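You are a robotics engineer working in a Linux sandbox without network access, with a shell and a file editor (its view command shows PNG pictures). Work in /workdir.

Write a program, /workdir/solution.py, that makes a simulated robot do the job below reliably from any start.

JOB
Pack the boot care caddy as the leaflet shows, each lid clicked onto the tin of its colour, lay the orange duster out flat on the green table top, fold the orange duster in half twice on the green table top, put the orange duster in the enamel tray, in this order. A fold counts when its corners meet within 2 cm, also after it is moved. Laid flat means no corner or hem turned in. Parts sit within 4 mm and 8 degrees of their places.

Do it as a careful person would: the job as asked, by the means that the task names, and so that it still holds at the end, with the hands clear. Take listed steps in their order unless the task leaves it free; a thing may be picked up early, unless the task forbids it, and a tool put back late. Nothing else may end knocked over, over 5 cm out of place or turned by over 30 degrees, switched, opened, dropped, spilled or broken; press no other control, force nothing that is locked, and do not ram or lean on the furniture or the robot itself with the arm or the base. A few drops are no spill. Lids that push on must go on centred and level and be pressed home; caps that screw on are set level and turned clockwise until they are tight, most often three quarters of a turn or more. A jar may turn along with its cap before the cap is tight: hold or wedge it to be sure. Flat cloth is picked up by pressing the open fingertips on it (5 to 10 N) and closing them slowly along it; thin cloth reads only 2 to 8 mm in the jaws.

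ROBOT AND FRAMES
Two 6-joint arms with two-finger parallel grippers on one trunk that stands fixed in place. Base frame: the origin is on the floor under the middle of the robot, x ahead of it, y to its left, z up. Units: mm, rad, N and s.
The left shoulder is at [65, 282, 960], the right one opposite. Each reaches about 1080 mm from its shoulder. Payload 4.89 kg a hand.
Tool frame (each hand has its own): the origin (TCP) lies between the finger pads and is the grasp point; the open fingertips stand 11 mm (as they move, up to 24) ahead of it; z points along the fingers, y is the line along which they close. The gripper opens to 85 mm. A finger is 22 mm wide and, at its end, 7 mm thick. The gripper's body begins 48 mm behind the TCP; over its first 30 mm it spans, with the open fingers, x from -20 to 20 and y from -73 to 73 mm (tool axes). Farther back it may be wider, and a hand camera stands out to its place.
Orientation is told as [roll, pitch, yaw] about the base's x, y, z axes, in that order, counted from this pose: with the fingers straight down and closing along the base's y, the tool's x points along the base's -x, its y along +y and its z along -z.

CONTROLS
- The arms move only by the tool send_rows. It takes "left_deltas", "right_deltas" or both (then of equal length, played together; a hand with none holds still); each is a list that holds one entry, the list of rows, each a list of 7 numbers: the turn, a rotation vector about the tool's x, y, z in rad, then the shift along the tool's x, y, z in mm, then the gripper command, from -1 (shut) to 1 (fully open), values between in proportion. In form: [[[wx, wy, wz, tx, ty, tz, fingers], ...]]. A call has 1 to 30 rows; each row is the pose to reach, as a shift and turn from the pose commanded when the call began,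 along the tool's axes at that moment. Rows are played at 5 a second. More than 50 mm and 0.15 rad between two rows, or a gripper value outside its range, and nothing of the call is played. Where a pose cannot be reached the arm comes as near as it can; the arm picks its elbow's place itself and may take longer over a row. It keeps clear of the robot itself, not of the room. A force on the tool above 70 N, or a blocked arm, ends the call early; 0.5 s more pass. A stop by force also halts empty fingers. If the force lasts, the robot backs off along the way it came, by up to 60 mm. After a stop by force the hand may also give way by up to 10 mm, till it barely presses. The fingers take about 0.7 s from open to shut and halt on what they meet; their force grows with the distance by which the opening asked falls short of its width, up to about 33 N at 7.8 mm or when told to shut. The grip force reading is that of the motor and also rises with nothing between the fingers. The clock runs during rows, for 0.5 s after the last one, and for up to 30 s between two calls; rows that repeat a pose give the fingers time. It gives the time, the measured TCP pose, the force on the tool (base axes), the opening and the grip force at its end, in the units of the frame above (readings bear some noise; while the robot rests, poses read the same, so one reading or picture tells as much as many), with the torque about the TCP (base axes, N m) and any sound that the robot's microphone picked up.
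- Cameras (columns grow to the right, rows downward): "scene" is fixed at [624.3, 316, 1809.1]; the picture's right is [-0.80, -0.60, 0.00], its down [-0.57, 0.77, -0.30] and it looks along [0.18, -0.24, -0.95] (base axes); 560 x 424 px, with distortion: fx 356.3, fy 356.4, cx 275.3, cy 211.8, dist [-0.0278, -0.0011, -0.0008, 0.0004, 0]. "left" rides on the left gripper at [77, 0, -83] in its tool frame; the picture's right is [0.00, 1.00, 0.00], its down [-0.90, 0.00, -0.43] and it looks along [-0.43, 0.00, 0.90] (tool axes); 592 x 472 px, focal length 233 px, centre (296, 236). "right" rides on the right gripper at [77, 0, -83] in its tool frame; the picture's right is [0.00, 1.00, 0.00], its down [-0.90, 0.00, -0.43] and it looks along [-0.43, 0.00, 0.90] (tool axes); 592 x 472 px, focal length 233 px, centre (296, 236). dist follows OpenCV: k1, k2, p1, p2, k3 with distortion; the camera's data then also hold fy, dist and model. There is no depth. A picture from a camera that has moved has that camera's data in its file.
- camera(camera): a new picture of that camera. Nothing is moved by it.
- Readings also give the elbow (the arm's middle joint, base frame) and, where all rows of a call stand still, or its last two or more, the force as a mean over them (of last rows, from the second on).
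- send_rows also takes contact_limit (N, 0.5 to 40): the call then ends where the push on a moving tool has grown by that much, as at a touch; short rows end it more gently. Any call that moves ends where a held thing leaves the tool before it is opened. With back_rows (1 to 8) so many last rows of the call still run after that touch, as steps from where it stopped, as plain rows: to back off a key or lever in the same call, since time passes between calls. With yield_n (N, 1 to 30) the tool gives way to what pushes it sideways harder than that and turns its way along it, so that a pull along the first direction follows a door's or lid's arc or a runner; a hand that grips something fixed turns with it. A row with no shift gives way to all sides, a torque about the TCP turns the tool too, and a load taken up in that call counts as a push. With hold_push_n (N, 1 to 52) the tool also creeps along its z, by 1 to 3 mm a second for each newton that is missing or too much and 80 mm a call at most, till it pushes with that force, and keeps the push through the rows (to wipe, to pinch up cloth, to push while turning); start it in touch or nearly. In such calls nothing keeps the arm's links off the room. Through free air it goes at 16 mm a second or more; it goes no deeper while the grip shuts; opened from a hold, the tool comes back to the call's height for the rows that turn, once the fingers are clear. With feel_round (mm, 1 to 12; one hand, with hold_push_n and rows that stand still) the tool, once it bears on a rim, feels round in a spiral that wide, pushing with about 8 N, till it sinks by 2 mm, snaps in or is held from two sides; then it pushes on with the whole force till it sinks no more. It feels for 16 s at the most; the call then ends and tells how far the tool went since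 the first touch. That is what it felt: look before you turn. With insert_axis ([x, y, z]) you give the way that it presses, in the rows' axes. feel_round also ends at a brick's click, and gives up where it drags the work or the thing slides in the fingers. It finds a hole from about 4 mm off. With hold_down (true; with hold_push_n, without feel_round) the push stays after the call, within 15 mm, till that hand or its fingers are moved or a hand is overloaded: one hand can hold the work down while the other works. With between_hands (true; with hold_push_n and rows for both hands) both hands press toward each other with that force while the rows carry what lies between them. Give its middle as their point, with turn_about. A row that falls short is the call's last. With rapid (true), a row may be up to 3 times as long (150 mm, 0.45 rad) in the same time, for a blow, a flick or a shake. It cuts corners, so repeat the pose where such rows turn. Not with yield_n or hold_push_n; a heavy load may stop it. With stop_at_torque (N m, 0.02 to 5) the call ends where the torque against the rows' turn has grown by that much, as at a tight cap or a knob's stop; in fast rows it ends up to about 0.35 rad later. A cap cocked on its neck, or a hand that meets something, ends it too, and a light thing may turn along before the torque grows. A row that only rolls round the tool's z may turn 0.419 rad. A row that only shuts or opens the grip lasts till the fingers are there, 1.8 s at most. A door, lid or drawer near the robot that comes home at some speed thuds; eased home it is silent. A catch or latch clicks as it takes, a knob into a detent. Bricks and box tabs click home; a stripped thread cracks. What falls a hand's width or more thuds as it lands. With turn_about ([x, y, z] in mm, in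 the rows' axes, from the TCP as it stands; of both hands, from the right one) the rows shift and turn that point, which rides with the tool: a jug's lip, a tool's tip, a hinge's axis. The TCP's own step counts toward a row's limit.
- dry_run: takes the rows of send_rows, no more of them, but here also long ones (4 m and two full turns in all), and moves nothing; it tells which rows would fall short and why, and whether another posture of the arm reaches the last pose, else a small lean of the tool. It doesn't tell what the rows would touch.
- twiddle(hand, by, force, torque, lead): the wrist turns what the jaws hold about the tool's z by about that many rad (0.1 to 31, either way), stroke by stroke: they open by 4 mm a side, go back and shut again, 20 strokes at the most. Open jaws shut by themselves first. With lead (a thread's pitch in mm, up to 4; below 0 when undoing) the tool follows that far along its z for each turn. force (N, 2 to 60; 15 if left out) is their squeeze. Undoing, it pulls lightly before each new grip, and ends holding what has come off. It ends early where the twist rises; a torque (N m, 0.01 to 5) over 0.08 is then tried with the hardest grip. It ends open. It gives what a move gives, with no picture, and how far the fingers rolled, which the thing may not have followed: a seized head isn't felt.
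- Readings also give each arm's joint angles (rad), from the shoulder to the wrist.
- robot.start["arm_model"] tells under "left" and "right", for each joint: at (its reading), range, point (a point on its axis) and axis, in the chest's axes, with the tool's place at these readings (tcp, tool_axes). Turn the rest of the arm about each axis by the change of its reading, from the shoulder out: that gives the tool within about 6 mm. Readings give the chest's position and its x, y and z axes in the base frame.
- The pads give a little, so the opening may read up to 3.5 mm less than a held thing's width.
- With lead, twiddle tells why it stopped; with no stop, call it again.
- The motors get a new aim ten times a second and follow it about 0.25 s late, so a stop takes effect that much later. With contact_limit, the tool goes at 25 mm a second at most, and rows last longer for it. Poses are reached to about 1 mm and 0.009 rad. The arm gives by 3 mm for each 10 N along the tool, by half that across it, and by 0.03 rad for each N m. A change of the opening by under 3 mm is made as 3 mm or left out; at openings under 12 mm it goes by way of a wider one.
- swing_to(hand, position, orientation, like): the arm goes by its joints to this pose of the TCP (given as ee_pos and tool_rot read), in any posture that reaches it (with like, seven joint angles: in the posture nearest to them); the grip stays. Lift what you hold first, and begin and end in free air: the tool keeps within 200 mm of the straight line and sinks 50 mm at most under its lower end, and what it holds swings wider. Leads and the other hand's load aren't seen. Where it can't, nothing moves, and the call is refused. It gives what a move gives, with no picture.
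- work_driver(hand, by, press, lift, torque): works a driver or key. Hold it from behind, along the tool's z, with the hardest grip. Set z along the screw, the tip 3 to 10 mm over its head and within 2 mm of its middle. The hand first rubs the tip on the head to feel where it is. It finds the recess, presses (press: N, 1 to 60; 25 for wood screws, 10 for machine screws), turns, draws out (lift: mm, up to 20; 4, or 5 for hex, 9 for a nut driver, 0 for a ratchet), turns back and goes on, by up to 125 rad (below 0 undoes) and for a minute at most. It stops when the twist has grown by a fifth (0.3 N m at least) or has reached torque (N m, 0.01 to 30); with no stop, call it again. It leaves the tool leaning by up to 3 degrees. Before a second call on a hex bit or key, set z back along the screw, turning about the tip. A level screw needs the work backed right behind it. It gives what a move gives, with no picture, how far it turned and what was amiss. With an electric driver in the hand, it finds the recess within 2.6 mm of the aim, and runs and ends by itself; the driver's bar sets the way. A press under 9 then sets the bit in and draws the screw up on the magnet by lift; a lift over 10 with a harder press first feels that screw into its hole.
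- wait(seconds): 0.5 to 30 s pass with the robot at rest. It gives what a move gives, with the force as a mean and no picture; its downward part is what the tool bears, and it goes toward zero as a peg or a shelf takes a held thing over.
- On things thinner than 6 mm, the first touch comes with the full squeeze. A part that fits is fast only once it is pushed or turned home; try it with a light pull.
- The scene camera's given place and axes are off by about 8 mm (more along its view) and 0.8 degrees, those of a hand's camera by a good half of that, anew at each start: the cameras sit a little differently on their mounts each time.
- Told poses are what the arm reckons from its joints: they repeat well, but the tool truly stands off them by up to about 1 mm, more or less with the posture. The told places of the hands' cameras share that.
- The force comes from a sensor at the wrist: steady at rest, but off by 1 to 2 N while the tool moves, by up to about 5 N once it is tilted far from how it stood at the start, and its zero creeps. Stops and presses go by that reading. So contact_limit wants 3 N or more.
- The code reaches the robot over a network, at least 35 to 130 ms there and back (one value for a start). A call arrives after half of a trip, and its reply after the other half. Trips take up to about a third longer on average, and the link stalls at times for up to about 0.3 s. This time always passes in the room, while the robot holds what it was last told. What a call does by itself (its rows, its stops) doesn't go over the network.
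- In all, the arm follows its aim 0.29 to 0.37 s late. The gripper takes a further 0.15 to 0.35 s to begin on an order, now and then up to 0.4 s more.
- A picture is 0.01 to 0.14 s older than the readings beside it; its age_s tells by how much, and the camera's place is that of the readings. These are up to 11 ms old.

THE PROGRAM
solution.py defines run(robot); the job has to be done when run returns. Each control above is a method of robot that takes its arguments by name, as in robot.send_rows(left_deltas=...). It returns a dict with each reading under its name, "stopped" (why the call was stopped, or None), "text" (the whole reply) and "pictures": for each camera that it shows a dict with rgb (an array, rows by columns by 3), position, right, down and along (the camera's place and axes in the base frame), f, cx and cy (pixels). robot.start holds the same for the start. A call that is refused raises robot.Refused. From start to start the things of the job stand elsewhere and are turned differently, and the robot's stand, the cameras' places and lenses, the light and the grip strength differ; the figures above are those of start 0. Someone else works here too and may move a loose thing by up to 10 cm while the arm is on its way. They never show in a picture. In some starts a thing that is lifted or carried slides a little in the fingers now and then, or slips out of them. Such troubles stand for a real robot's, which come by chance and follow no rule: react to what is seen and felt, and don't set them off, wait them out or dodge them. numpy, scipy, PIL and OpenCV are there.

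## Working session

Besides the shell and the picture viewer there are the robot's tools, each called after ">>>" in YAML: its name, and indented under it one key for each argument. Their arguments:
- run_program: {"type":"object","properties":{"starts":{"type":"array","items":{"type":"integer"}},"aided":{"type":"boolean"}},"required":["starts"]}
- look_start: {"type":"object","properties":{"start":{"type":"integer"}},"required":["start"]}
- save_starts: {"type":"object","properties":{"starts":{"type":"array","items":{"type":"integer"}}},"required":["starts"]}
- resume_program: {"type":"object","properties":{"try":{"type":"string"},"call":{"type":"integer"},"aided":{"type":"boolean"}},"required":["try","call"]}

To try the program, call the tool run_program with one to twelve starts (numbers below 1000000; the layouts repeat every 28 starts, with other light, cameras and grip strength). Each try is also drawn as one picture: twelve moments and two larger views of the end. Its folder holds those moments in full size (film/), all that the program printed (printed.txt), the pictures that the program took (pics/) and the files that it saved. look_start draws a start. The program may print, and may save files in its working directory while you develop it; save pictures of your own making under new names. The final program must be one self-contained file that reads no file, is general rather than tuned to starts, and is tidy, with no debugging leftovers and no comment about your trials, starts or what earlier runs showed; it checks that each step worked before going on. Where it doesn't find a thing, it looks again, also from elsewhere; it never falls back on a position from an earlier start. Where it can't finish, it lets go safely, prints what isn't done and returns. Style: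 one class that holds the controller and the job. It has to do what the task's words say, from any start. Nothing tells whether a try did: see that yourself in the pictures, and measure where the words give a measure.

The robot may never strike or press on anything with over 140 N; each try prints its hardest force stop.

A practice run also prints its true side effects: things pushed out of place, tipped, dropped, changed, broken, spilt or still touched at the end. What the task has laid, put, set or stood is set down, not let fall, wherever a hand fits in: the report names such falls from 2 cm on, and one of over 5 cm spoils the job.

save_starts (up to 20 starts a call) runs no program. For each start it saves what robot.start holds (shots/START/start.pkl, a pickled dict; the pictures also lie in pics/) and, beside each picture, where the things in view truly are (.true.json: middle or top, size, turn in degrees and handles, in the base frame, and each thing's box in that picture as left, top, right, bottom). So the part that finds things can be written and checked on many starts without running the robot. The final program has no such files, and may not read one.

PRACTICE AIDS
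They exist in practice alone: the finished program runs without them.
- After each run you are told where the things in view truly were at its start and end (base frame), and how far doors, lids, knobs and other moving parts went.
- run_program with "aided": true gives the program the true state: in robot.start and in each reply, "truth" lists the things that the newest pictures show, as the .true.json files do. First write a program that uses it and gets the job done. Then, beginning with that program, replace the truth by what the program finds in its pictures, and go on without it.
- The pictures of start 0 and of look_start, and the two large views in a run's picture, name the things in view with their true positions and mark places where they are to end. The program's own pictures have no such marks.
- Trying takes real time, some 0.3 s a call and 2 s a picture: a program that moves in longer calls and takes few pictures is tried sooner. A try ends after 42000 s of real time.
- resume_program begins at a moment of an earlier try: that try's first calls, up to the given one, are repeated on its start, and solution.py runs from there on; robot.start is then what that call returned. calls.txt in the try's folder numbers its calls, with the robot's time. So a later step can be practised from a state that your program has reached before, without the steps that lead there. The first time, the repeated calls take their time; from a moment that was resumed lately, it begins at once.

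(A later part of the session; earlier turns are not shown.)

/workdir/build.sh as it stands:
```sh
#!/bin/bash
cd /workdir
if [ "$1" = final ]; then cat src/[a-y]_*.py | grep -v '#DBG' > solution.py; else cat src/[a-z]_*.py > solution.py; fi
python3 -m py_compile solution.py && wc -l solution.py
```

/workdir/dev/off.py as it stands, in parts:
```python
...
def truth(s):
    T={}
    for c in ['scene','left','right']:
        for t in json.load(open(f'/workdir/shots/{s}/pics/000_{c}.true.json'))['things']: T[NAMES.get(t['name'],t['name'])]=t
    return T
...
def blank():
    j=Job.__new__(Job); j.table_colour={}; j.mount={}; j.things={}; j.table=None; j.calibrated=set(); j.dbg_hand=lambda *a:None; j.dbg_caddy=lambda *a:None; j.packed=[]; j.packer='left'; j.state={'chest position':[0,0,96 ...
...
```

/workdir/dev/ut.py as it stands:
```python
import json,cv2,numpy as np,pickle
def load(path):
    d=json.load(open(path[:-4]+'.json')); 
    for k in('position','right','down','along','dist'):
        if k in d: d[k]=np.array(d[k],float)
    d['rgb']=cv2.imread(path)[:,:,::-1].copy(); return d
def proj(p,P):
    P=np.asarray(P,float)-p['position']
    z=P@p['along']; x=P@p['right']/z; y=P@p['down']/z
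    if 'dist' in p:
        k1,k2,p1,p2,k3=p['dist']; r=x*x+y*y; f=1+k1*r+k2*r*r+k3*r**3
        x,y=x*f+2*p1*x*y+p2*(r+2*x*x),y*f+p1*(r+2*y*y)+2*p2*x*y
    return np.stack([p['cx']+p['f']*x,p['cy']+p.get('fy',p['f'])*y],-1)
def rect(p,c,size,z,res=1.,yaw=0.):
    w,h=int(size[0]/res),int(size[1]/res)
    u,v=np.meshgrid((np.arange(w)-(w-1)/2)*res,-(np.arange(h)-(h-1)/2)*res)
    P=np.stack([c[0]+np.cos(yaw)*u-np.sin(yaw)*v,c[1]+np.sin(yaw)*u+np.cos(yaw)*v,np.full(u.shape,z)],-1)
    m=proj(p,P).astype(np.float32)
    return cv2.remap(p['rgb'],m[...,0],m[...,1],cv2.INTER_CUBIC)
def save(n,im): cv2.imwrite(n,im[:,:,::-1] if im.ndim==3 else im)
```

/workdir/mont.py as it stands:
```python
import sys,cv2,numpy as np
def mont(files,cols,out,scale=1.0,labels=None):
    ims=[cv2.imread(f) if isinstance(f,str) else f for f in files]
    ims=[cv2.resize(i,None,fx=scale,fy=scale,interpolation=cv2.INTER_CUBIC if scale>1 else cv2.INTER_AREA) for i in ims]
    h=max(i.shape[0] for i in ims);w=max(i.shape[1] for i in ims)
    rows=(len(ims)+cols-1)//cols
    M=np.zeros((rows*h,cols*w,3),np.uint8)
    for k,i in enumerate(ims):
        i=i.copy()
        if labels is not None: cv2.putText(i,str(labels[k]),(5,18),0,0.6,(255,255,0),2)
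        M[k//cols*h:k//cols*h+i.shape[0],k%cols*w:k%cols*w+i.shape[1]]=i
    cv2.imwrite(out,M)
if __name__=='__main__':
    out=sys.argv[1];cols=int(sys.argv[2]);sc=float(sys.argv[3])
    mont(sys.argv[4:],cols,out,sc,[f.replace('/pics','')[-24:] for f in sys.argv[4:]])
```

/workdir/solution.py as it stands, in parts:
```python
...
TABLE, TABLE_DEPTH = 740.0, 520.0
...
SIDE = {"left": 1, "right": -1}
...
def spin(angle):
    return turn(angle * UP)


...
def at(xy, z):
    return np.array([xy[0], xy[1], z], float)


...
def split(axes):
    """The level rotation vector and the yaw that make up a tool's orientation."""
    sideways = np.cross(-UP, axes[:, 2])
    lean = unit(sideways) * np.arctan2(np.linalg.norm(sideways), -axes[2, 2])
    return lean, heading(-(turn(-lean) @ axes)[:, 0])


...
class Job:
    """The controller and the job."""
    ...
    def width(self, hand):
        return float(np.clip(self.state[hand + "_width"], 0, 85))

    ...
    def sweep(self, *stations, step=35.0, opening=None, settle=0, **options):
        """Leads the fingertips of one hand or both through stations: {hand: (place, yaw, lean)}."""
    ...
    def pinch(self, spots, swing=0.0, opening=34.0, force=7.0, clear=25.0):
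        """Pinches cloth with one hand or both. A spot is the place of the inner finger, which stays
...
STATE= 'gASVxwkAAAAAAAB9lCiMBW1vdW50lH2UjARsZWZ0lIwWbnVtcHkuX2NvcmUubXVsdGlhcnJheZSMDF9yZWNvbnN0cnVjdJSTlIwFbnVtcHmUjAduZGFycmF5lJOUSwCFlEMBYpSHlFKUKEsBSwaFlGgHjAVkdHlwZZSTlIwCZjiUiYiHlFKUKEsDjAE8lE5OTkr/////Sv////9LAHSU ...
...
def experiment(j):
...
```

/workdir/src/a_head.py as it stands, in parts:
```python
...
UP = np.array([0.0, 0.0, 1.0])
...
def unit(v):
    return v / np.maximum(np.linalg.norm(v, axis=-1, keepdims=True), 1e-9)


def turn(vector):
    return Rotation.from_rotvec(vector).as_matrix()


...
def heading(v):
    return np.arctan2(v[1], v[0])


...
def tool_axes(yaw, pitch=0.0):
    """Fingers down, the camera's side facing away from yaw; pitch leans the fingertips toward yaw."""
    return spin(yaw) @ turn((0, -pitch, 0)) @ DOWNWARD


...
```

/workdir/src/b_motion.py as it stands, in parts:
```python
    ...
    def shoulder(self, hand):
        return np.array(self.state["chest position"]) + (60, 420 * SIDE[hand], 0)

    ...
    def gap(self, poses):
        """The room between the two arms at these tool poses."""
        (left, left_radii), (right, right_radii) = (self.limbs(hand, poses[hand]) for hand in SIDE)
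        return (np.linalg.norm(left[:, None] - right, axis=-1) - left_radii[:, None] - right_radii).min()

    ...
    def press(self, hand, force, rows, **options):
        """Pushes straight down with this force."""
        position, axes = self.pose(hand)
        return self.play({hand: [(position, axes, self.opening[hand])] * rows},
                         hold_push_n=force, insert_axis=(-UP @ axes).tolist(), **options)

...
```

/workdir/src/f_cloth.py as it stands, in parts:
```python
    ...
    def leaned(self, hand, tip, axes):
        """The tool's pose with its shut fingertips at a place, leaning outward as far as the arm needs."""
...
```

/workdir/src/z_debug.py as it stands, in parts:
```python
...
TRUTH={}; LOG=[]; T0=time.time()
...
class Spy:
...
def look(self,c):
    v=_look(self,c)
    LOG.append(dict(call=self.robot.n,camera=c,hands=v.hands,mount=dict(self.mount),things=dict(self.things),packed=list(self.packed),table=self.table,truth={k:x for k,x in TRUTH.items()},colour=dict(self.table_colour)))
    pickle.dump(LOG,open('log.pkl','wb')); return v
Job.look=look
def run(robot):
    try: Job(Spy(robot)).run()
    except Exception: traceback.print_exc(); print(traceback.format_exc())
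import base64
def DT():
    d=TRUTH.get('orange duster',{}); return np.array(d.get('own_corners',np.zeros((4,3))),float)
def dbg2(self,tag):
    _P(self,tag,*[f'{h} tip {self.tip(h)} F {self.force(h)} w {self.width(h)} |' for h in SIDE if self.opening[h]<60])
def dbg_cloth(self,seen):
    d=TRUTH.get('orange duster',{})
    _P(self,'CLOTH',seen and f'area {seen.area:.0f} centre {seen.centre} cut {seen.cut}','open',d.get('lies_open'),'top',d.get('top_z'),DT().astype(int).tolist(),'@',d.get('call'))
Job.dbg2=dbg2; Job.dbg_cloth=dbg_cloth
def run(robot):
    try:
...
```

View /workdir/v/a.png

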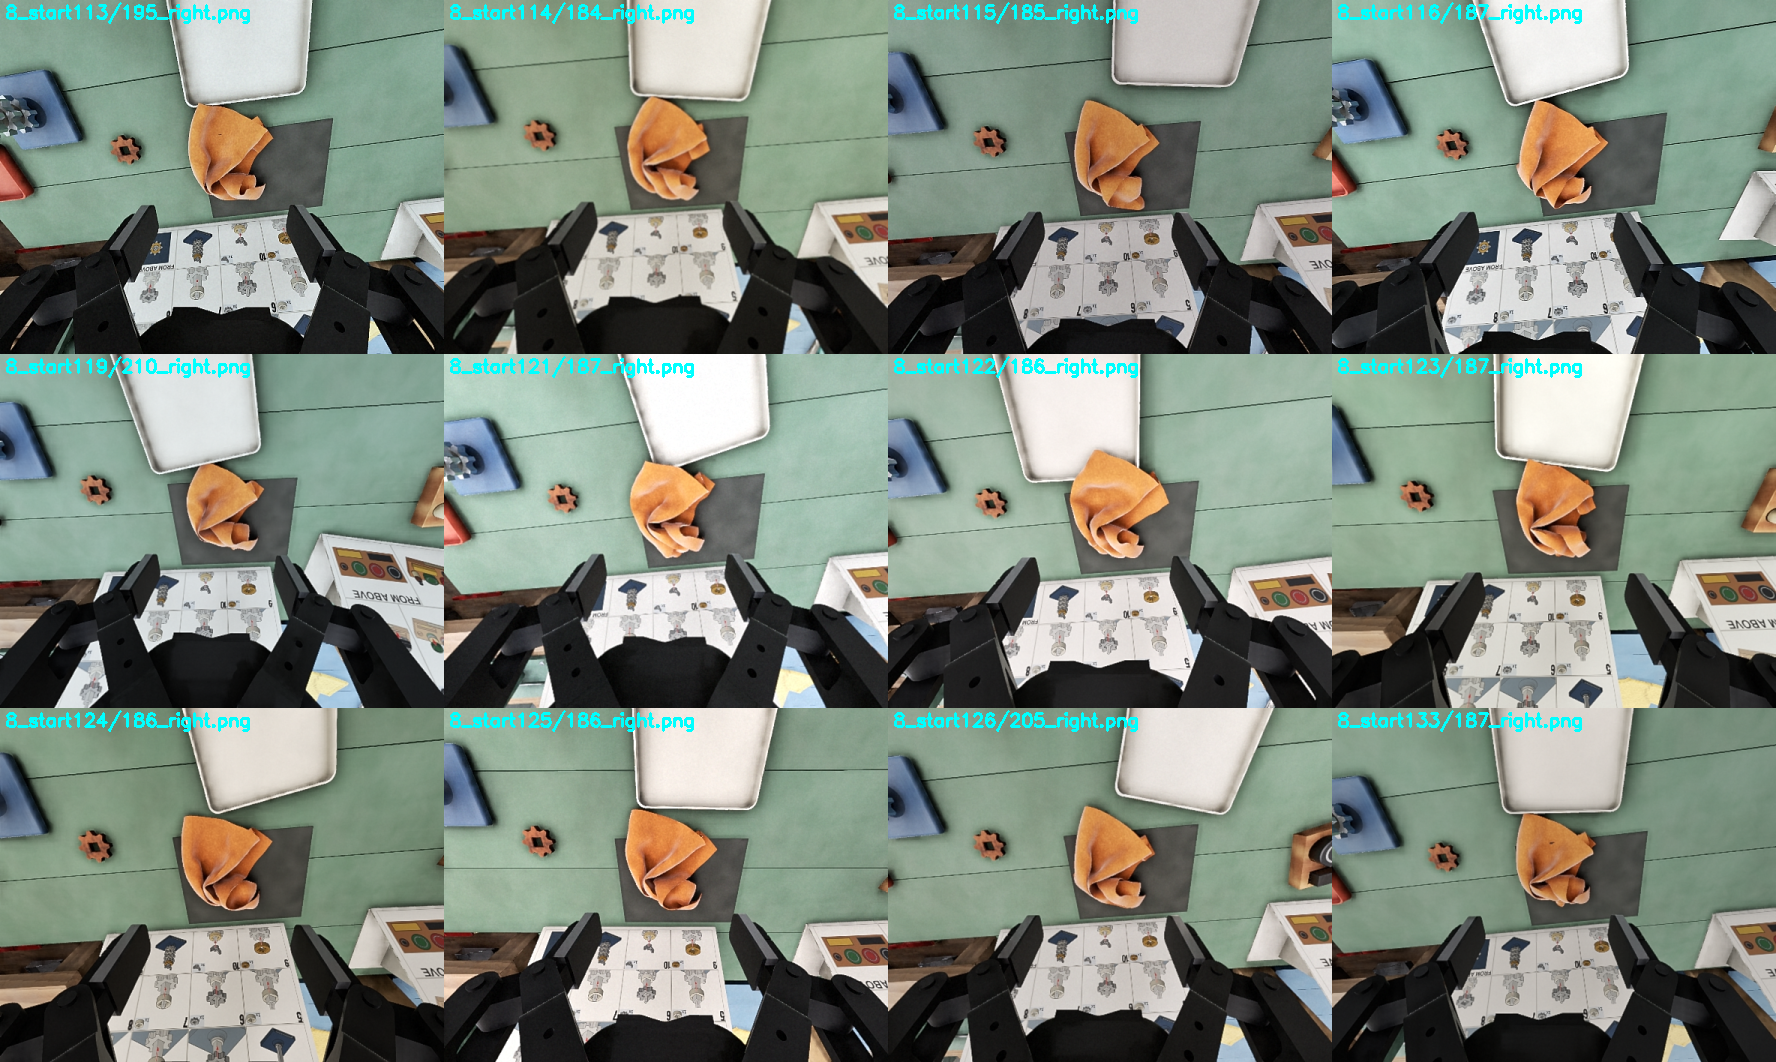

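```bash
cd /workdir && python3 - <<'E'
s=open('src/z_debug.py').read()
i=s.index("def run(robot):\n    try:\n        j=Job(Spy(robot))")
s=s[:i]+'''def run(robot):
    try:
        j=Job(Spy(robot))
        if robot.start['time_s']>1:
            states=pickle.loads(base64.b64decode(STATE))
            e=states[min(states,key=lambda t:abs(t-robot.start['time_s']))] if len(states)>1 else list(states.values())[0]
            for k,v in e.items(): setattr(j,k,v)
            for h in SIDE: j.opening[h]=0. if j.width(h)<12 else j.width(h)
            experiment(j)
        elif 'fresh' in globals(): fresh(j)
        else: j.run()
    except Exception: print(traceback.format_exc())
'''
s=s.replace('''def run(robot):
    try: Job(Spy(robot)).run()
    except Exception: traceback.print_exc(); print(traceback.format_exc())
''','')
open('src/z_debug.py','w').write(s)
E
cat > dev/res.sh <<'E'
#!/bin/bash
# res.sh EXPFILE RUN... : solution for resumed tries (state of the last look of each run)
cd /workdir; ./build.sh >/dev/null
X=$1; shift
python3 - "$@" >> solution.py <<'P'
import sys,pickle,base64
S={}
for r in sys.argv[1:]:
    r,_,c=r.partition(':')
    L=pickle.load(open(f'/workdir/runs/{r}/log.pkl','rb')); e=L[-1]
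    lines=[l.split() for l in open(f'/workdir/runs/{r}/calls.txt') if l.split() and l.split()[0].isdigit()]
    t=float([l for l in lines if not c or l[0]==c][-1][1])
    S[t]=dict(mount=e['mount'],things=e['things'],packed=e['packed'],table=e['table'],table_colour=e['colour'],calibrated=set(e['mount']),**e.get('extra',{}))
print('STATE=',repr(base64.b64encode(pickle.dumps(S)).decode()))
P
cat $X >> solution.py; python3 -m py_compile solution.py
E
cat > dev/x3.py <<'E'
Z=np.zeros(3)
def fresh(j):
    j.look('scene')
    d=np.array(TRUTH['orange duster']['centre']); hand='right' if d[1]<0 else 'left'
    ax=spin(-np.pi/2) if hand=='right' else np.eye(3)
    j.table=SimpleNamespace(axes=ax,low=np.array([-2000,-2000]),high=np.array([2000,2000]),back=1110 if hand=='right' else d[1]+165)
    def show(tag):
        j.look('scene'); t=TRUTH.get('enamel tray'); j.dbg2(tag); j.dbg_cloth(None); j.P('   tray',t and (t['centre'],t['yaw'],t['tilt'],t['call']))
    show('start')
    back=ax[:2,1]; 
    if hand=='right': p=d[:2]+(-40,20); inward=np.array([0,1.])
    else: p=d[:2]+(-25,-20); inward=np.array([-.3,.95])
    y=j.pinch({hand:(p,inward)},opening=40,clear=80)[hand]
    def st(q,z): return {hand:(at(q,TABLE+z),y,Z)}
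    j.sweep(st(p,120),settle=1); show(120)
    j.sweep(st(p,240),settle=1); show(240)
    j.sweep(st(p,380),settle=3); show(380)
E
dev/res.sh dev/x3.py; head -5 runs/008_start115/calls.txt
```

```text
1 3.5 s send_rows
2 3.7 s camera
3 7.1 s send_rows
4 10.5 s send_rows
5 10.6 s camera
```

>>> run_program:
  starts: [2,4,6,7,10,11,15,21,23,25,16,26]
  aided: true

```text
start 2: the program ran to its end; ended at 18 s after 12 calls; force stops 0; side effects: bc cloth is still touched; picture: runs/012_start2/film.png
truly, at the start (base frame, mm): boot care caddy middle [942.0, 282.0, 753.0], turned 109.0 degrees; black polish tin middle [738.0, 312.0, 757.0], turned -85.0 degrees; red polish tin middle [792.0, 214.0, 757.0], turned -20.0 degrees; green polish tin middle [744.0, 393.0, 757.0], turned -94.0 degrees; black shoe brush middle [768.0, 32.0, 757.0], turned -99.0 degrees; yellow shoe brush middle [803.0, 355.0, 757.0], turned -93.0 degrees; leather oil bottle middle [677.0, 49.0, 777.0], turned -119.0 degrees; black tin lid middle [662.0, 130.0, 746.0], turned -9.0 degrees; red tin lid middle [644.0, 373.0, 746.0], turned -20.0 degrees; green tin lid middle [671.0, 235.0, 746.0], turned -93.0 degrees; orange duster middle [952.0, -349.0, 764.0], its own corners [[1026.0, -280.0, 747.0], [1032.0, -348.0, 744.0], [849.0, -342.0, 741.0], [935.0, -259.0, 747.0]], 28% lying open; green table top top [850.0, -260.0, 740.0], turned -90.0 degrees; tray top [740.0, -289.0, 744.0], turned -97.0 degrees; enamel tray middle [740.0, -289.0, 752.0], turned -97.0 degrees
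truly, at the end (base frame, mm): boot care caddy middle [942.0, 282.0, 753.0], turned 109.0 degrees; black polish tin middle [738.0, 312.0, 757.0], turned -85.0 degrees; red polish tin middle [792.0, 214.0, 757.0], turned -20.0 degrees; green polish tin middle [744.0, 393.0, 757.0], turned -94.0 degrees; black shoe brush middle [768.0, 32.0, 757.0], turned -99.0 degrees; yellow shoe brush middle [803.0, 355.0, 757.0], turned -93.0 degrees; leather oil bottle middle [677.0, 49.0, 777.0], turned -119.0 degrees; black tin lid middle [662.0, 130.0, 746.0], turned -9.0 degrees; red tin lid middle [644.0, 373.0, 746.0], turned -20.0 degrees; green tin lid middle [671.0, 235.0, 746.0], turned -93.0 degrees; orange duster middle [928.0, -335.0, 1047.0], its own corners [[918.0, -308.0, 937.0], [934.0, -391.0, 924.0], [852.0, -338.0, 998.0], [896.0, -293.0, 1017.0]], 14% lying open; green table top top [850.0, -260.0, 740.0], turned -90.0 degrees; tray top [740.0, -289.0, 744.0], turned -97.0 degrees; leaflet middle [1184.0, -435.0, 873.0], turned -90.0 degrees; enamel tray middle [740.0, -289.0, 752.0], turned -97.0 degrees

start 4: the program ran to its end; ended at 17 s after 12 calls; force stops 0; side effects: bc cloth is still touched; picture: runs/012_start4/film.png
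truly, at the start (base frame, mm): boot care caddy middle [916.0, 132.0, 753.0], turned 87.0 degrees; black polish tin middle [765.0, 334.0, 757.0], turned -173.0 degrees; red polish tin middle [763.0, 241.0, 757.0], turned -83.0 degrees; green polish tin middle [778.0, 158.0, 757.0], turned -137.0 degrees; black shoe brush middle [741.0, -23.0, 757.0], turned 156.0 degrees; yellow shoe brush middle [901.0, 368.0, 757.0], turned 121.0 degrees; leather oil bottle middle [699.0, 120.0, 777.0], turned -58.0 degrees; black tin lid middle [628.0, 166.0, 746.0], turned 111.0 degrees; red tin lid middle [666.0, 394.0, 746.0], turned 121.0 degrees; green tin lid middle [635.0, 295.0, 746.0], turned 96.0 degrees; orange duster middle [950.0, -398.0, 762.0], its own corners [[1001.0, -332.0, 754.0], [1018.0, -386.0, 747.0], [838.0, -395.0, 741.0], [915.0, -293.0, 744.0]], 27% lying open; green table top top [850.0, -260.0, 740.0], turned -90.0 degrees; tray top [723.0, -375.0, 744.0], turned -84.0 degrees; enamel tray middle [723.0, -375.0, 752.0], turned -84.0 degrees; rusty toothed disc middle [880.0, -590.0, 746.0], turned -90.0 degrees
truly, at the end (base frame, mm): boot care caddy middle [916.0, 132.0, 753.0], turned 87.0 degrees; black polish tin middle [765.0, 334.0, 757.0], turned -173.0 degrees; red polish tin middle [763.0, 241.0, 757.0], turned -83.0 degrees; green polish tin middle [778.0, 158.0, 757.0], turned -137.0 degrees; black shoe brush middle [741.0, -23.0, 757.0], turned 156.0 degrees; yellow shoe brush middle [901.0, 368.0, 757.0], turned 121.0 degrees; leather oil bottle middle [699.0, 120.0, 777.0], turned -58.0 degrees; black tin lid middle [628.0, 166.0, 746.0], turned 111.0 degrees; red tin lid middle [666.0, 394.0, 746.0], turned 121.0 degrees;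 green tin lid middle [635.0, 295.0, 746.0], turned 96.0 degrees; orange duster middle [927.0, -378.0, 1026.0], its own corners [[907.0, -398.0, 889.0], [958.0, -427.0, 902.0], [860.0, -400.0, 1005.0], [939.0, -332.0, 983.0]], 14% lying open; green table top top [850.0, -260.0, 740.0], turned -90.0 degrees; tray top [723.0, -375.0, 744.0], turned -84.0 degrees; leaflet middle [1184.0, -435.0, 873.0], turned -90.0 degrees; enamel tray middle [723.0, -375.0, 752.0], turned -84.0 degrees

start 6: the program ran to its end; ended at 18 s after 12 calls; force stops 0; side effects: bc cloth is still touched; picture: runs/012_start6/film.png
truly, at the start (base frame, mm): boot care caddy middle [951.0, 167.0, 753.0], turned 83.0 degrees; black polish tin middle [698.0, 277.0, 757.0], turned -80.0 degrees; red polish tin middle [826.0, 33.0, 757.0], turned -124.0 degrees; green polish tin middle [746.0, 374.0, 757.0], turned -90.0 degrees; black shoe brush middle [802.0, 203.0, 757.0], turned -180.0 degrees; yellow shoe brush middle [844.0, 305.0, 757.0], turned -92.0 degrees; leather oil bottle middle [701.0, 87.0, 777.0], turned -108.0 degrees; black tin lid middle [664.0, 168.0, 746.0], turned -132.0 degrees; red tin lid middle [658.0, 378.0, 746.0], turned -15.0 degrees; green tin lid middle [619.0, 299.0, 746.0], turned 3.0 degrees; orange duster middle [952.0, -366.0, 761.0], its own corners [[1065.0, -326.0, 744.0], [1039.0, -361.0, 744.0], [842.0, -380.0, 741.0], [888.0, -263.0, 744.0]], 32% lying open; green table top top [850.0, -260.0, 740.0], turned -90.0 degrees; tray top [738.0, -353.0, 744.0], turned -104.0 degrees; enamel tray middle [738.0, -353.0, 752.0], turned -104.0 degrees
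truly, at the end (base frame, mm): boot care caddy middle [951.0, 167.0, 753.0], turned 83.0 degrees; black polish tin middle [698.0, 277.0, 757.0], turned -80.0 degrees; red polish tin middle [826.0, 33.0, 757.0], turned -124.0 degrees; green polish tin middle [746.0, 374.0, 757.0], turned -90.0 degrees; black shoe brush middle [802.0, 203.0, 757.0], turned -180.0 degrees; yellow shoe brush middle [844.0, 305.0, 757.0], turned -92.0 degrees; leather oil bottle middle [701.0, 87.0, 777.0], turned -108.0 degrees; black tin lid middle [664.0, 168.0, 746.0], turned -132.0 degrees; red tin lid middle [658.0, 378.0, 746.0], turned -15.0 degrees; green tin lid middle [619.0, 299.0, 746.0], turned 3.0 degrees; orange duster middle [929.0, -349.0, 1027.0], its own corners [[901.0, -370.0, 903.0], [951.0, -402.0, 908.0], [902.0, -341.0, 988.0], [909.0, -315.0, 976.0]], 13% lying open; green table top top [850.0, -260.0, 740.0], turned -90.0 degrees; tray top [738.0, -353.0, 744.0], turned -104.0 degrees; leaflet middle [1184.0, -435.0, 873.0], turned -90.0 degrees; enamel tray middle [738.0, -353.0, 752.0], turned -104.0 degrees

start 7: the program ran to its end; ended at 16 s after 12 calls; force stops 0; side effects: bc cloth is still touched; picture: runs/012_start7/film.png
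truly, at the start (base frame, mm): boot care caddy middle [920.0, 197.0, 753.0], turned -87.0 degrees; black polish tin middle [727.0, 201.0, 757.0], turned -132.0 degrees; red polish tin middle [748.0, 375.0, 757.0], turned -93.0 degrees; green polish tin middle [731.0, -2.0, 757.0], turned -80.0 degrees; black shoe brush middle [862.0, -13.0, 757.0], turned 97.0 degrees; yellow shoe brush middle [823.0, 370.0, 757.0], turned -90.0 degrees; leather oil bottle middle [808.0, 238.0, 777.0], turned -107.0 degrees; black tin lid middle [721.0, 111.0, 746.0], turned -117.0 degrees; red tin lid middle [656.0, 418.0, 746.0], turned 38.0 degrees; green tin lid middle [696.0, 303.0, 746.0], turned -93.0 degrees; orange duster middle [951.0, -336.0, 763.0], its own corners [[1000.0, -258.0, 744.0], [1024.0, -321.0, 750.0], [863.0, -336.0, 741.0], [894.0, -251.0, 745.0]], 23% lying open; green table top top [850.0, -260.0, 740.0], turned -90.0 degrees; tray top [746.0, -376.0, 744.0], turned -81.0 degrees; enamel tray middle [746.0, -376.0, 752.0], turned -81.0 degrees
truly, at the end (base frame, mm): boot care caddy middle [920.0, 197.0, 753.0], turned -87.0 degrees; black polish tin middle [727.0, 201.0, 757.0], turned -132.0 degrees; red polish tin middle [748.0, 375.0, 757.0], turned -93.0 degrees; green polish tin middle [731.0, -2.0, 757.0], turned -80.0 degrees; black shoe brush middle [862.0, -13.0, 757.0], turned 97.0 degrees; yellow shoe brush middle [823.0, 370.0, 757.0], turned -90.0 degrees; leather oil bottle middle [808.0, 238.0, 777.0], turned -107.0 degrees; black tin lid middle [721.0, 111.0, 746.0], turned -117.0 degrees; red tin lid middle [656.0, 418.0, 746.0], turned 38.0 degrees; green tin lid middle [696.0, 303.0, 746.0], turned -93.0 degrees; orange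 duster middle [933.0, -330.0, 1055.0], its own corners [[992.0, -292.0, 950.0], [918.0, -385.0, 923.0], [861.0, -319.0, 999.0], [916.0, -302.0, 1041.0]], 14% lying open; green table top top [850.0, -260.0, 740.0], turned -90.0 degrees; tray top [746.0, -376.0, 744.0], turned -81.0 degrees; enamel tray middle [746.0, -376.0, 752.0], turned -81.0 degrees; leaflet middle [1184.0, -435.0, 873.0], turned -90.0 degrees

start 10: the program ran to its end; ended at 17 s after 12 calls; force stops 0; side effects: bc cloth is still touched; picture: runs/012_start10/film.png
truly, at the start (base frame, mm): boot care caddy middle [946.0, 277.0, 753.0], turned -75.0 degrees; black polish tin middle [709.0, 285.0, 757.0], turned -89.0 degrees; red polish tin middle [791.0, 96.0, 757.0], turned -129.0 degrees; green polish tin middle [743.0, 385.0, 757.0], turned -14.0 degrees; black shoe brush middle [791.0, 244.0, 757.0], turned -78.0 degrees; yellow shoe brush middle [821.0, 374.0, 757.0], turned -93.0 degrees; leather oil bottle middle [639.0, 77.0, 777.0], turned 9.0 degrees; black tin lid middle [686.0, 170.0, 746.0], turned 116.0 degrees; red tin lid middle [651.0, 403.0, 746.0], turned -107.0 degrees; green tin lid middle [610.0, 312.0, 746.0], turned -53.0 degrees; orange duster middle [931.0, -355.0, 761.0], its own corners [[1006.0, -292.0, 746.0], [1016.0, -375.0, 744.0], [841.0, -338.0, 758.0], [913.0, -240.0, 744.0]], 31% lying open; green table top top [850.0, -260.0, 740.0], turned -90.0 degrees; tray top [754.0, -398.0, 744.0], turned -92.0 degrees
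truly, at the end (base frame, mm): boot care caddy middle [946.0, 277.0, 753.0], turned -75.0 degrees; black polish tin middle [709.0, 285.0, 757.0], turned -89.0 degrees; red polish tin middle [791.0, 96.0, 757.0], turned -129.0 degrees; green polish tin middle [743.0, 385.0, 757.0], turned -14.0 degrees; black shoe brush middle [791.0, 244.0, 757.0], turned -78.0 degrees; yellow shoe brush middle [821.0, 374.0, 757.0], turned -93.0 degrees; leather oil bottle middle [639.0, 77.0, 777.0], turned 9.0 degrees; black tin lid middle [686.0, 170.0, 746.0], turned 116.0 degrees; red tin lid middle [651.0, 403.0, 746.0], turned -107.0 degrees; green tin lid middle [610.0, 312.0, 746.0], turned -53.0 degrees; orange duster middle [911.0, -331.0, 1036.0], its own corners [[916.0, -358.0, 901.0], [947.0, -354.0, 909.0], [849.0, -321.0, 1026.0], [925.0, -275.0, 989.0]], 14% lying open; green table top top [850.0, -260.0, 740.0], turned -90.0 degrees; tray top [754.0, -398.0, 744.0], turned -92.0 degrees; enamel tray middle [754.0, -398.0, 752.0], turned -92.0 degrees; leaflet middle [1184.0, -435.0, 873.0], turned -90.0 degrees

start 11: the program ran to its end; ended at 18 s after 12 calls; force stops 0; side effects: bc tray tipped; bc cloth is still touched; picture: runs/012_start11/film.png
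truly, at the start (base frame, mm): boot care caddy middle [917.0, 186.0, 753.0], turned -92.0 degrees; black polish tin middle [770.0, -9.0, 757.0], turned -104.0 degrees; red polish tin middle [668.0, 138.0, 757.0], turned -89.0 degrees; green polish tin middle [753.0, 159.0, 757.0], turned -52.0 degrees; black shoe brush middle [785.0, 323.0, 757.0], turned 172.0 degrees; yellow shoe brush middle [803.0, 402.0, 757.0], turned -33.0 degrees; leather oil bottle middle [649.0, -71.0, 777.0], turned -125.0 degrees; black tin lid middle [649.0, 217.0, 746.0], turned -9.0 degrees; red tin lid middle [648.0, 374.0, 746.0], turned -104.0 degrees; green tin lid middle [659.0, 293.0, 746.0], turned -90.0 degrees; orange duster middle [939.0, -324.0, 765.0], its own corners [[1007.0, -254.0, 744.0], [1018.0, -316.0, 749.0], [845.0, -329.0, 741.0], [915.0, -247.0, 748.0]], 25% lying open; green table top top [850.0, -260.0, 740.0], turned -90.0 degrees; tray top [739.0, -307.0, 744.0], turned -99.0 degrees; enamel tray middle [739.0, -307.0, 752.0], turned -99.0 degrees
truly, at the end (base frame, mm): boot care caddy middle [917.0, 186.0, 753.0], turned -92.0 degrees; black polish tin middle [770.0, -9.0, 757.0], turned -104.0 degrees; red polish tin middle [668.0, 138.0, 757.0], turned -89.0 degrees; green polish tin middle [753.0, 159.0, 757.0], turned -52.0 degrees; black shoe brush middle [785.0, 323.0, 757.0], turned 172.0 degrees; yellow shoe brush middle [803.0, 402.0, 757.0], turned -33.0 degrees; leather oil bottle middle [649.0, -71.0, 777.0], turned -125.0 degrees; black tin lid middle [649.0, 217.0, 746.0], turned -9.0 degrees; red tin lid middle [648.0, 374.0, 746.0], turned -104.0 degrees; green tin lid middle [659.0, 293.0, 746.0], turned -90.0 degrees; orange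 duster middle [918.0, -324.0, 1058.0], its own corners [[971.0, -315.0, 973.0], [889.0, -374.0, 927.0], [913.0, -353.0, 994.0], [924.0, -277.0, 1034.0]], 15% lying open; green table top top [850.0, -260.0, 740.0], turned -90.0 degrees; tray top [884.0, -302.0, 910.0], turned 136.0 degrees; enamel tray middle [890.0, -296.0, 911.0], turned 136.0 degrees; leaflet middle [1184.0, -435.0, 873.0], turned -90.0 degrees

start 15: the program ran to its end; ended at 18 s after 12 calls; force stops 0; side effects: bc cloth is still touched; picture: runs/012_start15/film.png
truly, at the start (base frame, mm): boot care caddy middle [933.0, 289.0, 753.0], turned -93.0 degrees; black polish tin middle [742.0, 292.0, 757.0], turned -83.0 degrees; red polish tin middle [729.0, -8.0, 757.0], turned -81.0 degrees; green polish tin middle [739.0, 406.0, 757.0], turned -92.0 degrees; black shoe brush middle [815.0, 225.0, 757.0], turned -95.0 degrees; yellow shoe brush middle [832.0, 344.0, 757.0], turned -91.0 degrees; leather oil bottle middle [646.0, -24.0, 777.0], turned -79.0 degrees; black tin lid middle [676.0, 108.0, 746.0], turned -2.0 degrees; red tin lid middle [633.0, 396.0, 746.0], turned 173.0 degrees; green tin lid middle [623.0, 238.0, 746.0], turned -97.0 degrees; orange duster middle [942.0, -343.0, 764.0], its own corners [[1014.0, -277.0, 744.0], [1023.0, -350.0, 754.0], [845.0, -333.0, 764.0], [917.0, -237.0, 747.0]], 28% lying open; green table top top [850.0, -260.0, 740.0], turned -90.0 degrees; tray top [747.0, -314.0, 744.0], turned -87.0 degrees; enamel tray middle [747.0, -314.0, 752.0], turned -87.0 degrees
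truly, at the end (base frame, mm): boot care caddy middle [933.0, 289.0, 753.0], turned -93.0 degrees; black polish tin middle [742.0, 292.0, 757.0], turned -83.0 degrees; red polish tin middle [729.0, -8.0, 757.0], turned -81.0 degrees; green polish tin middle [739.0, 406.0, 757.0], turned -92.0 degrees; black shoe brush middle [815.0, 225.0, 757.0], turned -95.0 degrees; yellow shoe brush middle [832.0, 344.0, 757.0], turned -91.0 degrees; leather oil bottle middle [646.0, -24.0, 777.0], turned -79.0 degrees; black tin lid middle [676.0, 108.0, 746.0], turned -2.0 degrees; red tin lid middle [633.0, 396.0, 746.0], turned 173.0 degrees; green tin lid middle [623.0, 238.0, 746.0], turned -97.0 degrees; orange duster middle [927.0, -322.0, 1014.0], its own corners [[939.0, -295.0, 878.0], [920.0, -319.0, 887.0], [890.0, -300.0, 994.0], [941.0, -274.0, 972.0]], 13% lying open; green table top top [850.0, -260.0, 740.0], turned -90.0 degrees; tray top [747.0, -314.0, 744.0], turned -87.0 degrees; enamel tray middle [747.0, -314.0, 752.0], turned -87.0 degrees; leaflet middle [1184.0, -435.0, 873.0], turned -90.0 degrees

start 21: the program ran to its end; ended at 18 s after 12 calls; force stops 0; side effects: bc cloth is still touched; picture: runs/012_start21/film.png
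truly, at the start (base frame, mm): boot care caddy middle [971.0, 293.0, 753.0], turned 71.0 degrees; black polish tin middle [813.0, 226.0, 757.0], turned 80.0 degrees; red polish tin middle [762.0, -12.0, 757.0], turned 163.0 degrees; green polish tin middle [727.0, 379.0, 757.0], turned -102.0 degrees; black shoe brush middle [641.0, 356.0, 757.0], turned 73.0 degrees; yellow shoe brush middle [972.0, 17.0, 757.0], turned -15.0 degrees; leather oil bottle middle [859.0, 8.0, 777.0], turned -105.0 degrees; black tin lid middle [740.0, 129.0, 746.0], turned -80.0 degrees; red tin lid middle [646.0, 207.0, 746.0], turned -174.0 degrees; green tin lid middle [820.0, 318.0, 746.0], turned -91.0 degrees; orange duster middle [937.0, -371.0, 763.0], its own corners [[977.0, -300.0, 744.0], [1018.0, -361.0, 750.0], [834.0, -388.0, 741.0], [888.0, -286.0, 745.0]], 25% lying open; green table top top [850.0, -260.0, 740.0], turned -90.0 degrees; tray top [728.0, -339.0, 744.0], turned -95.0 degrees; enamel tray middle [728.0, -339.0, 752.0], turned -95.0 degrees
truly, at the end (base frame, mm): boot care caddy middle [971.0, 293.0, 753.0], turned 71.0 degrees; black polish tin middle [813.0, 226.0, 757.0], turned 80.0 degrees; red polish tin middle [762.0, -12.0, 757.0], turned 163.0 degrees; green polish tin middle [727.0, 379.0, 757.0], turned -102.0 degrees; black shoe brush middle [641.0, 356.0, 757.0], turned 73.0 degrees; yellow shoe brush middle [972.0, 17.0, 757.0], turned -15.0 degrees; leather oil bottle middle [859.0, 8.0, 777.0], turned -105.0 degrees; black tin lid middle [740.0, 129.0, 746.0], turned -80.0 degrees; red tin lid middle [646.0, 207.0, 746.0], turned -174.0 degrees; green tin lid middle [820.0, 318.0, 746.0], turned -91.0 degrees; orange duster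 middle [925.0, -359.0, 1051.0], its own corners [[952.0, -284.0, 946.0], [932.0, -403.0, 918.0], [867.0, -330.0, 1016.0], [899.0, -368.0, 1030.0]], 15% lying open; green table top top [850.0, -260.0, 740.0], turned -90.0 degrees; tray top [728.0, -339.0, 744.0], turned -95.0 degrees; enamel tray middle [728.0, -339.0, 752.0], turned -95.0 degrees; leaflet middle [1184.0, -435.0, 873.0], turned -90.0 degrees

start 23: the program ran to its end; ended at 18 s after 12 calls; force stops 0; side effects: bc tray tipped; bc cloth is still touched; picture: runs/012_start23/film.png
truly, at the start (base frame, mm): boot care caddy middle [935.0, 182.0, 753.0], turned -89.0 degrees; black polish tin middle [737.0, 289.0, 757.0], turned -96.0 degrees; red polish tin middle [816.0, 249.0, 757.0], turned -29.0 degrees; green polish tin middle [740.0, 385.0, 757.0], turned -99.0 degrees; black shoe brush middle [750.0, 151.0, 757.0], turned -168.0 degrees; yellow shoe brush middle [807.0, 371.0, 757.0], turned -88.0 degrees; leather oil bottle middle [791.0, -40.0, 777.0], turned 62.0 degrees; black tin lid middle [771.0, 51.0, 746.0], turned 163.0 degrees; red tin lid middle [640.0, 385.0, 746.0], turned 4.0 degrees; green tin lid middle [649.0, 237.0, 746.0], turned -77.0 degrees; orange duster middle [938.0, -355.0, 764.0], its own corners [[1019.0, -285.0, 755.0], [1014.0, -360.0, 744.0], [832.0, -346.0, 741.0], [908.0, -253.0, 744.0]], 28% lying open; green table top top [850.0, -260.0, 740.0], turned -90.0 degrees; tray top [727.0, -310.0, 744.0], turned -95.0 degrees; enamel tray middle [727.0, -310.0, 752.0], turned -95.0 degrees
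truly, at the end (base frame, mm): boot care caddy middle [935.0, 182.0, 753.0], turned -89.0 degrees; black polish tin middle [737.0, 289.0, 757.0], turned -96.0 degrees; red polish tin middle [816.0, 249.0, 757.0], turned -29.0 degrees; green polish tin middle [740.0, 385.0, 757.0], turned -99.0 degrees; black shoe brush middle [750.0, 151.0, 757.0], turned -168.0 degrees; yellow shoe brush middle [807.0, 371.0, 757.0], turned -88.0 degrees; leather oil bottle middle [791.0, -40.0, 777.0], turned 62.0 degrees; black tin lid middle [771.0, 51.0, 746.0], turned 163.0 degrees; red tin lid middle [640.0, 385.0, 746.0], turned 4.0 degrees; green tin lid middle [649.0, 237.0, 746.0], turned -77.0 degrees; orange duster middle [940.0, -341.0, 1038.0], its own corners [[967.0, -397.0, 923.0], [971.0, -404.0, 921.0], [949.0, -331.0, 974.0], [949.0, -316.0, 1017.0]], 11% lying open; green table top top [850.0, -260.0, 740.0], turned -90.0 degrees; tray top [910.0, -313.0, 868.0], turned -99.0 degrees; enamel tray middle [903.0, -310.0, 871.0], turned -99.0 degrees; leaflet middle [1184.0, -435.0, 873.0], turned -90.0 degrees

start 25: the program ran to its end; ended at 18 s after 12 calls; force stops 0; side effects: bc tray tipped; bc cloth is still touched; picture: runs/012_start25/film.png
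truly, at the start (base frame, mm): boot care caddy middle [924.0, 208.0, 753.0], turned 80.0 degrees; black polish tin middle [743.0, 326.0, 757.0], turned -113.0 degrees; red polish tin middle [727.0, 228.0, 757.0], turned 84.0 degrees; green polish tin middle [662.0, 305.0, 757.0], turned 92.0 degrees; black shoe brush middle [808.0, 248.0, 757.0], turned -90.0 degrees; yellow shoe brush middle [808.0, 376.0, 757.0], turned -87.0 degrees; leather oil bottle middle [740.0, -28.0, 777.0], turned -106.0 degrees; black tin lid middle [726.0, 73.0, 746.0], turned -177.0 degrees; red tin lid middle [643.0, 154.0, 746.0], turned 28.0 degrees; green tin lid middle [657.0, 388.0, 746.0], turned -115.0 degrees; orange duster middle [938.0, -340.0, 763.0], its own corners [[1023.0, -273.0, 744.0], [1026.0, -338.0, 744.0], [852.0, -335.0, 741.0], [924.0, -251.0, 747.0]], 26% lying open; green table top top [850.0, -260.0, 740.0], turned -90.0 degrees; tray top [738.0, -380.0, 744.0], turned -86.0 degrees; enamel tray middle [738.0, -380.0, 752.0], turned -86.0 degrees
truly, at the end (base frame, mm): boot care caddy middle [924.0, 208.0, 753.0], turned 80.0 degrees; black polish tin middle [743.0, 326.0, 757.0], turned -113.0 degrees; red polish tin middle [727.0, 228.0, 757.0], turned 84.0 degrees; green polish tin middle [662.0, 305.0, 757.0], turned 92.0 degrees; black shoe brush middle [808.0, 248.0, 757.0], turned -90.0 degrees; yellow shoe brush middle [808.0, 376.0, 757.0], turned -87.0 degrees; leather oil bottle middle [740.0, -28.0, 777.0], turned -106.0 degrees; black tin lid middle [726.0, 73.0, 746.0], turned -177.0 degrees; red tin lid middle [643.0, 154.0, 746.0], turned 28.0 degrees; green tin lid middle [657.0, 388.0, 746.0], turned -115.0 degrees; orange duster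 middle [926.0, -324.0, 1030.0], its own corners [[940.0, -334.0, 899.0], [929.0, -391.0, 906.0], [920.0, -305.0, 989.0], [928.0, -272.0, 1003.0]], 16% lying open; green table top top [850.0, -260.0, 740.0], turned -90.0 degrees; tray top [877.0, -311.0, 875.0], turned -55.0 degrees; enamel tray middle [872.0, -317.0, 877.0], turned -55.0 degrees; leaflet middle [1184.0, -435.0, 873.0], turned -90.0 degrees

start 16: the program ran to its end; ended at 18 s after 12 calls; force stops 0; side effects: bc cloth is still touched; picture: runs/012_start16/film.png
truly, at the start (base frame, mm): boot care caddy middle [390.0, 502.0, 753.0], turned 174.0 degrees; black polish tin middle [329.0, 377.0, 757.0], turned -131.0 degrees; red polish tin middle [705.0, 268.0, 757.0], turned -172.0 degrees; green polish tin middle [361.0, 247.0, 757.0], turned -103.0 degrees; black shoe brush middle [572.0, 257.0, 757.0], turned 99.0 degrees; yellow shoe brush middle [359.0, 309.0, 757.0], turned -3.0 degrees; leather oil bottle middle [648.0, 386.0, 777.0], turned -17.0 degrees; black tin lid middle [447.0, 171.0, 746.0], turned -31.0 degrees; red tin lid middle [318.0, 157.0, 746.0], turned 13.0 degrees; green tin lid middle [472.0, 321.0, 746.0], turned -122.0 degrees; orange duster middle [1020.0, 445.0, 762.0], its own corners [[944.0, 520.0, 744.0], [1028.0, 547.0, 751.0], [1024.0, 371.0, 762.0], [937.0, 374.0, 745.0]], 25% lying open; green table top top [960.0, 350.0, 740.0], turned 0.0 degrees; tray top [923.0, 227.0, 744.0], turned 7.0 degrees; leaflet middle [495.0, 684.0, 873.0], turned 0.0 degrees
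truly, at the end (base frame, mm): boot care caddy middle [390.0, 502.0, 753.0], turned 174.0 degrees; black polish tin middle [329.0, 377.0, 757.0], turned -131.0 degrees; red polish tin middle [705.0, 268.0, 757.0], turned -172.0 degrees; green polish tin middle [361.0, 247.0, 757.0], turned -103.0 degrees; black shoe brush middle [572.0, 257.0, 757.0], turned 99.0 degrees; yellow shoe brush middle [359.0, 309.0, 757.0], turned -3.0 degrees; leather oil bottle middle [648.0, 386.0, 777.0], turned -17.0 degrees; black tin lid middle [447.0, 171.0, 746.0], turned -31.0 degrees; red tin lid middle [318.0, 157.0, 746.0], turned 13.0 degrees; green tin lid middle [472.0, 321.0, 746.0], turned -122.0 degrees; orange duster middle [1016.0, 431.0, 1024.0], its own corners [[1029.0, 416.0, 895.0], [1055.0, 464.0, 875.0], [976.0, 408.0, 1059.0], [993.0, 407.0, 994.0]], 13% lying open; green table top top [960.0, 350.0, 740.0], turned 0.0 degrees; tray top [923.0, 227.0, 744.0], turned 7.0 degrees; leaflet middle [1135.0, 684.0, 873.0], turned 0.0 degrees; enamel tray middle [923.0, 227.0, 752.0], turned 7.0 degrees

start 26: the program ran to its end; ended at 18 s after 12 calls; force stops 0; side effects: bc cloth is still touched; picture: runs/012_start26/film.png
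truly, at the start (base frame, mm): boot care caddy middle [447.0, 510.0, 753.0], turned -149.0 degrees; black polish tin middle [256.0, 471.0, 757.0], turned 92.0 degrees; red polish tin middle [417.0, 298.0, 757.0], turned 1.0 degrees; green polish tin middle [250.0, 324.0, 757.0], turned -26.0 degrees; black shoe brush middle [545.0, 334.0, 757.0], turned 164.0 degrees; yellow shoe brush middle [367.0, 368.0, 757.0], turned 179.0 degrees; leather oil bottle middle [335.0, 318.0, 777.0], turned 123.0 degrees; black tin lid middle [524.0, 222.0, 746.0], turned 120.0 degrees; red tin lid middle [269.0, 226.0, 746.0], turned 165.0 degrees; green tin lid middle [410.0, 211.0, 746.0], turned 18.0 degrees; orange duster middle [970.0, 499.0, 764.0], its own corners [[906.0, 569.0, 744.0], [968.0, 591.0, 744.0], [960.0, 415.0, 760.0], [877.0, 482.0, 744.0]], 26% lying open; green table top top [910.0, 400.0, 740.0], turned 0.0 degrees; tray top [957.0, 314.0, 744.0], turned 0.0 degrees; leaflet middle [445.0, 734.0, 873.0], turned 0.0 degrees
truly, at the end (base frame, mm): boot care caddy middle [447.0, 510.0, 753.0], turned -149.0 degrees; black polish tin middle [256.0, 471.0, 757.0], turned 92.0 degrees; red polish tin middle [417.0, 298.0, 757.0], turned 1.0 degrees; green polish tin middle [250.0, 324.0, 757.0], turned -26.0 degrees; black shoe brush middle [545.0, 334.0, 757.0], turned 164.0 degrees; yellow shoe brush middle [367.0, 368.0, 757.0], turned 179.0 degrees; leather oil bottle middle [335.0, 318.0, 777.0], turned 123.0 degrees; black tin lid middle [524.0, 222.0, 746.0], turned 120.0 degrees; red tin lid middle [269.0, 226.0, 746.0], turned 165.0 degrees; green tin lid middle [410.0, 211.0, 746.0], turned 18.0 degrees; orange duster middle [962.0, 479.0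, 1052.0], its own corners [[989.0, 455.0, 934.0], [1009.0, 511.0, 916.0], [948.0, 445.0, 983.0], [906.0, 489.0, 1065.0]], 15% lying open; green table top top [910.0, 400.0, 740.0], turned 0.0 degrees; tray top [957.0, 314.0, 744.0], turned 0.0 degrees; enamel tray middle [957.0, 314.0, 752.0], turned 0.0 degrees; leaflet middle [1085.0, 734.0, 873.0], turned 0.0 degrees
```

```bash
cd /workdir/dev && cat > t10.py <<'E'
from off import *
j=blank()
for s in (1,11,23,25,8,27):
    T=truth(s); d=np.array(T['orange duster']['centre']); t=np.array(T['enamel tray']['centre'])
    p=d[:2]+(-40,20)
    for dx,dy in ((0,0),(0,40),(-30,40),(-30,0),(30,40)):
        out=[]
        for lean0 in (0,20,35):
          best=-999
          for yaw in np.radians([-90,-45,0]):
            q=at(t[:2]+(dx,dy),744); o=unit((q-j.shoulder('left'))*(1,1,0))
            L=j.leaned('left',q,turn(np.radians(lean0)*np.cross(o,UP))@tool_axes(yaw))
            g=min(j.gap({'left':L,'right':j.leaned('right',at(p,740+z),tool_axes(0))}) for z in (0,100,200))
            best=max(best,g)
          out.append((round(np.degrees(np.arccos(-L[1][2,2]))),round(best)))
        print(s,dx,dy,out)
E
python3 t10.py
```

```text
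1 0 0 [(24, 56), (25, 56), (35, 72)]
1 0 40 [(16, 50), (20, 64), (35, 95)]
1 -30 40 [(11, 51), (20, 84), (35, 119)]
1 -30 0 [(19, 59), (20, 63), (35, 99)]
1 30 40 [(22, 51), (22, 51), (35, 73)]
11 0 0 [(18, 15), (20, 21), (35, 52)]
11 0 40 [(11, 9), (20, 44), (35, 70)]
11 -30 40 [(7, 12), (20, 65), (35, 95)]
11 -30 0 [(14, 21), (20, 45), (35, 80)]
11 30 40 [(16, 10), (20, 20), (35, 46)]
23 0 0 [(17, 29), (20, 41), (35, 72)]
23 0 40 [(10, 26), (20, 67), (35, 95)]
23 -30 40 [(5, 28), (20, 87), (35, 119)]
23 -30 0 [(12, 36), (20, 65), (35, 99)]
23 30 40 [(15, 29), (20, 47), (35, 72)]
25 0 0 [(35, 44), (35, 44), (35, 44)]
25 0 40 [(25, 31), (25, 31), (35, 47)]
25 -30 40 [(19, 37), (20, 38), (35, 75)]
25 -30 0 [(28, 57), (28, 57), (35, 73)]
25 30 40 [(32, 14), (31, 14), (35, 19)]
8 0 0 [(14, 6), (20, 30), (35, 63)]
8 0 40 [(7, -3), (20, 52), (35, 79)]
8 -30 40 [(2, 4), (20, 74), (35, 104)]
8 -30 0 [(9, 17), (20, 56), (35, 91)]
8 30 40 [(12, -2), (20, 29), (35, 54)]
27 0 0 [(34, 62), (35, 62), (35, 62)]
27 0 40 [(24, 59), (25, 59), (35, 76)]
27 -30 40 [(19, 64), (20, 66), (35, 103)]
27 -30 0 [(28, 78), (28, 78), (35, 91)]
27 30 40 [(31, 44), (31, 44), (35, 51)]
```

```bash
cd /workdir && cat > dev/x4.py <<'E'
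Z=np.zeros(3)
def fresh(j):
    j.look('scene')
    d=np.array(TRUTH['orange duster']['centre']); hand='right'
    j.table=SimpleNamespace(axes=spin(-np.pi/2),low=np.array([-2000,-2000]),high=np.array([2000,2000]),back=1110)
    def show(tag):
        j.look('left'); t=TRUTH.get('enamel tray'); j.dbg2(tag); j.dbg_cloth(None); j.P('   tray',t and (t['centre'],t['yaw'],t['tilt'],t['call']))
    t=at(TRUTH['enamel tray']['centre'],744); o=unit((t-j.shoulder('left'))*(1,1,0)); q=t-25*o
    lean=np.radians(35)*np.cross(o,UP); yaw=heading(o)
    p=d[:2]+(-40,20); inward=np.array([0,1.])
    j.sweep({'right':(at(p,900),0,Z)},step=45)
    j.sweep({'left':(q+150*UP-60*o,yaw,lean)},{'left':(q+15*UP,yaw,lean)},opening=0,step=45,settle=1)
    j.sweep({'left':(q-5*UP,yaw,lean)},contact_limit=5)
    j.press('left',35,5,hold_down=True)
    show('held')
    y=j.pinch({hand:(p,inward)},opening=40,clear=80)[hand]
    def st(q,z): return {hand:(at(q,TABLE+z),y,Z)}
    for z in (40,70,100,130,160,200,250,380):
        j.sweep(st(p+(min(z,60)*.5,0),z),step=15 if z<200 else 35,settle=2); show(z)
E
dev/res.sh dev/x4.py
```

```text
(no output)
```

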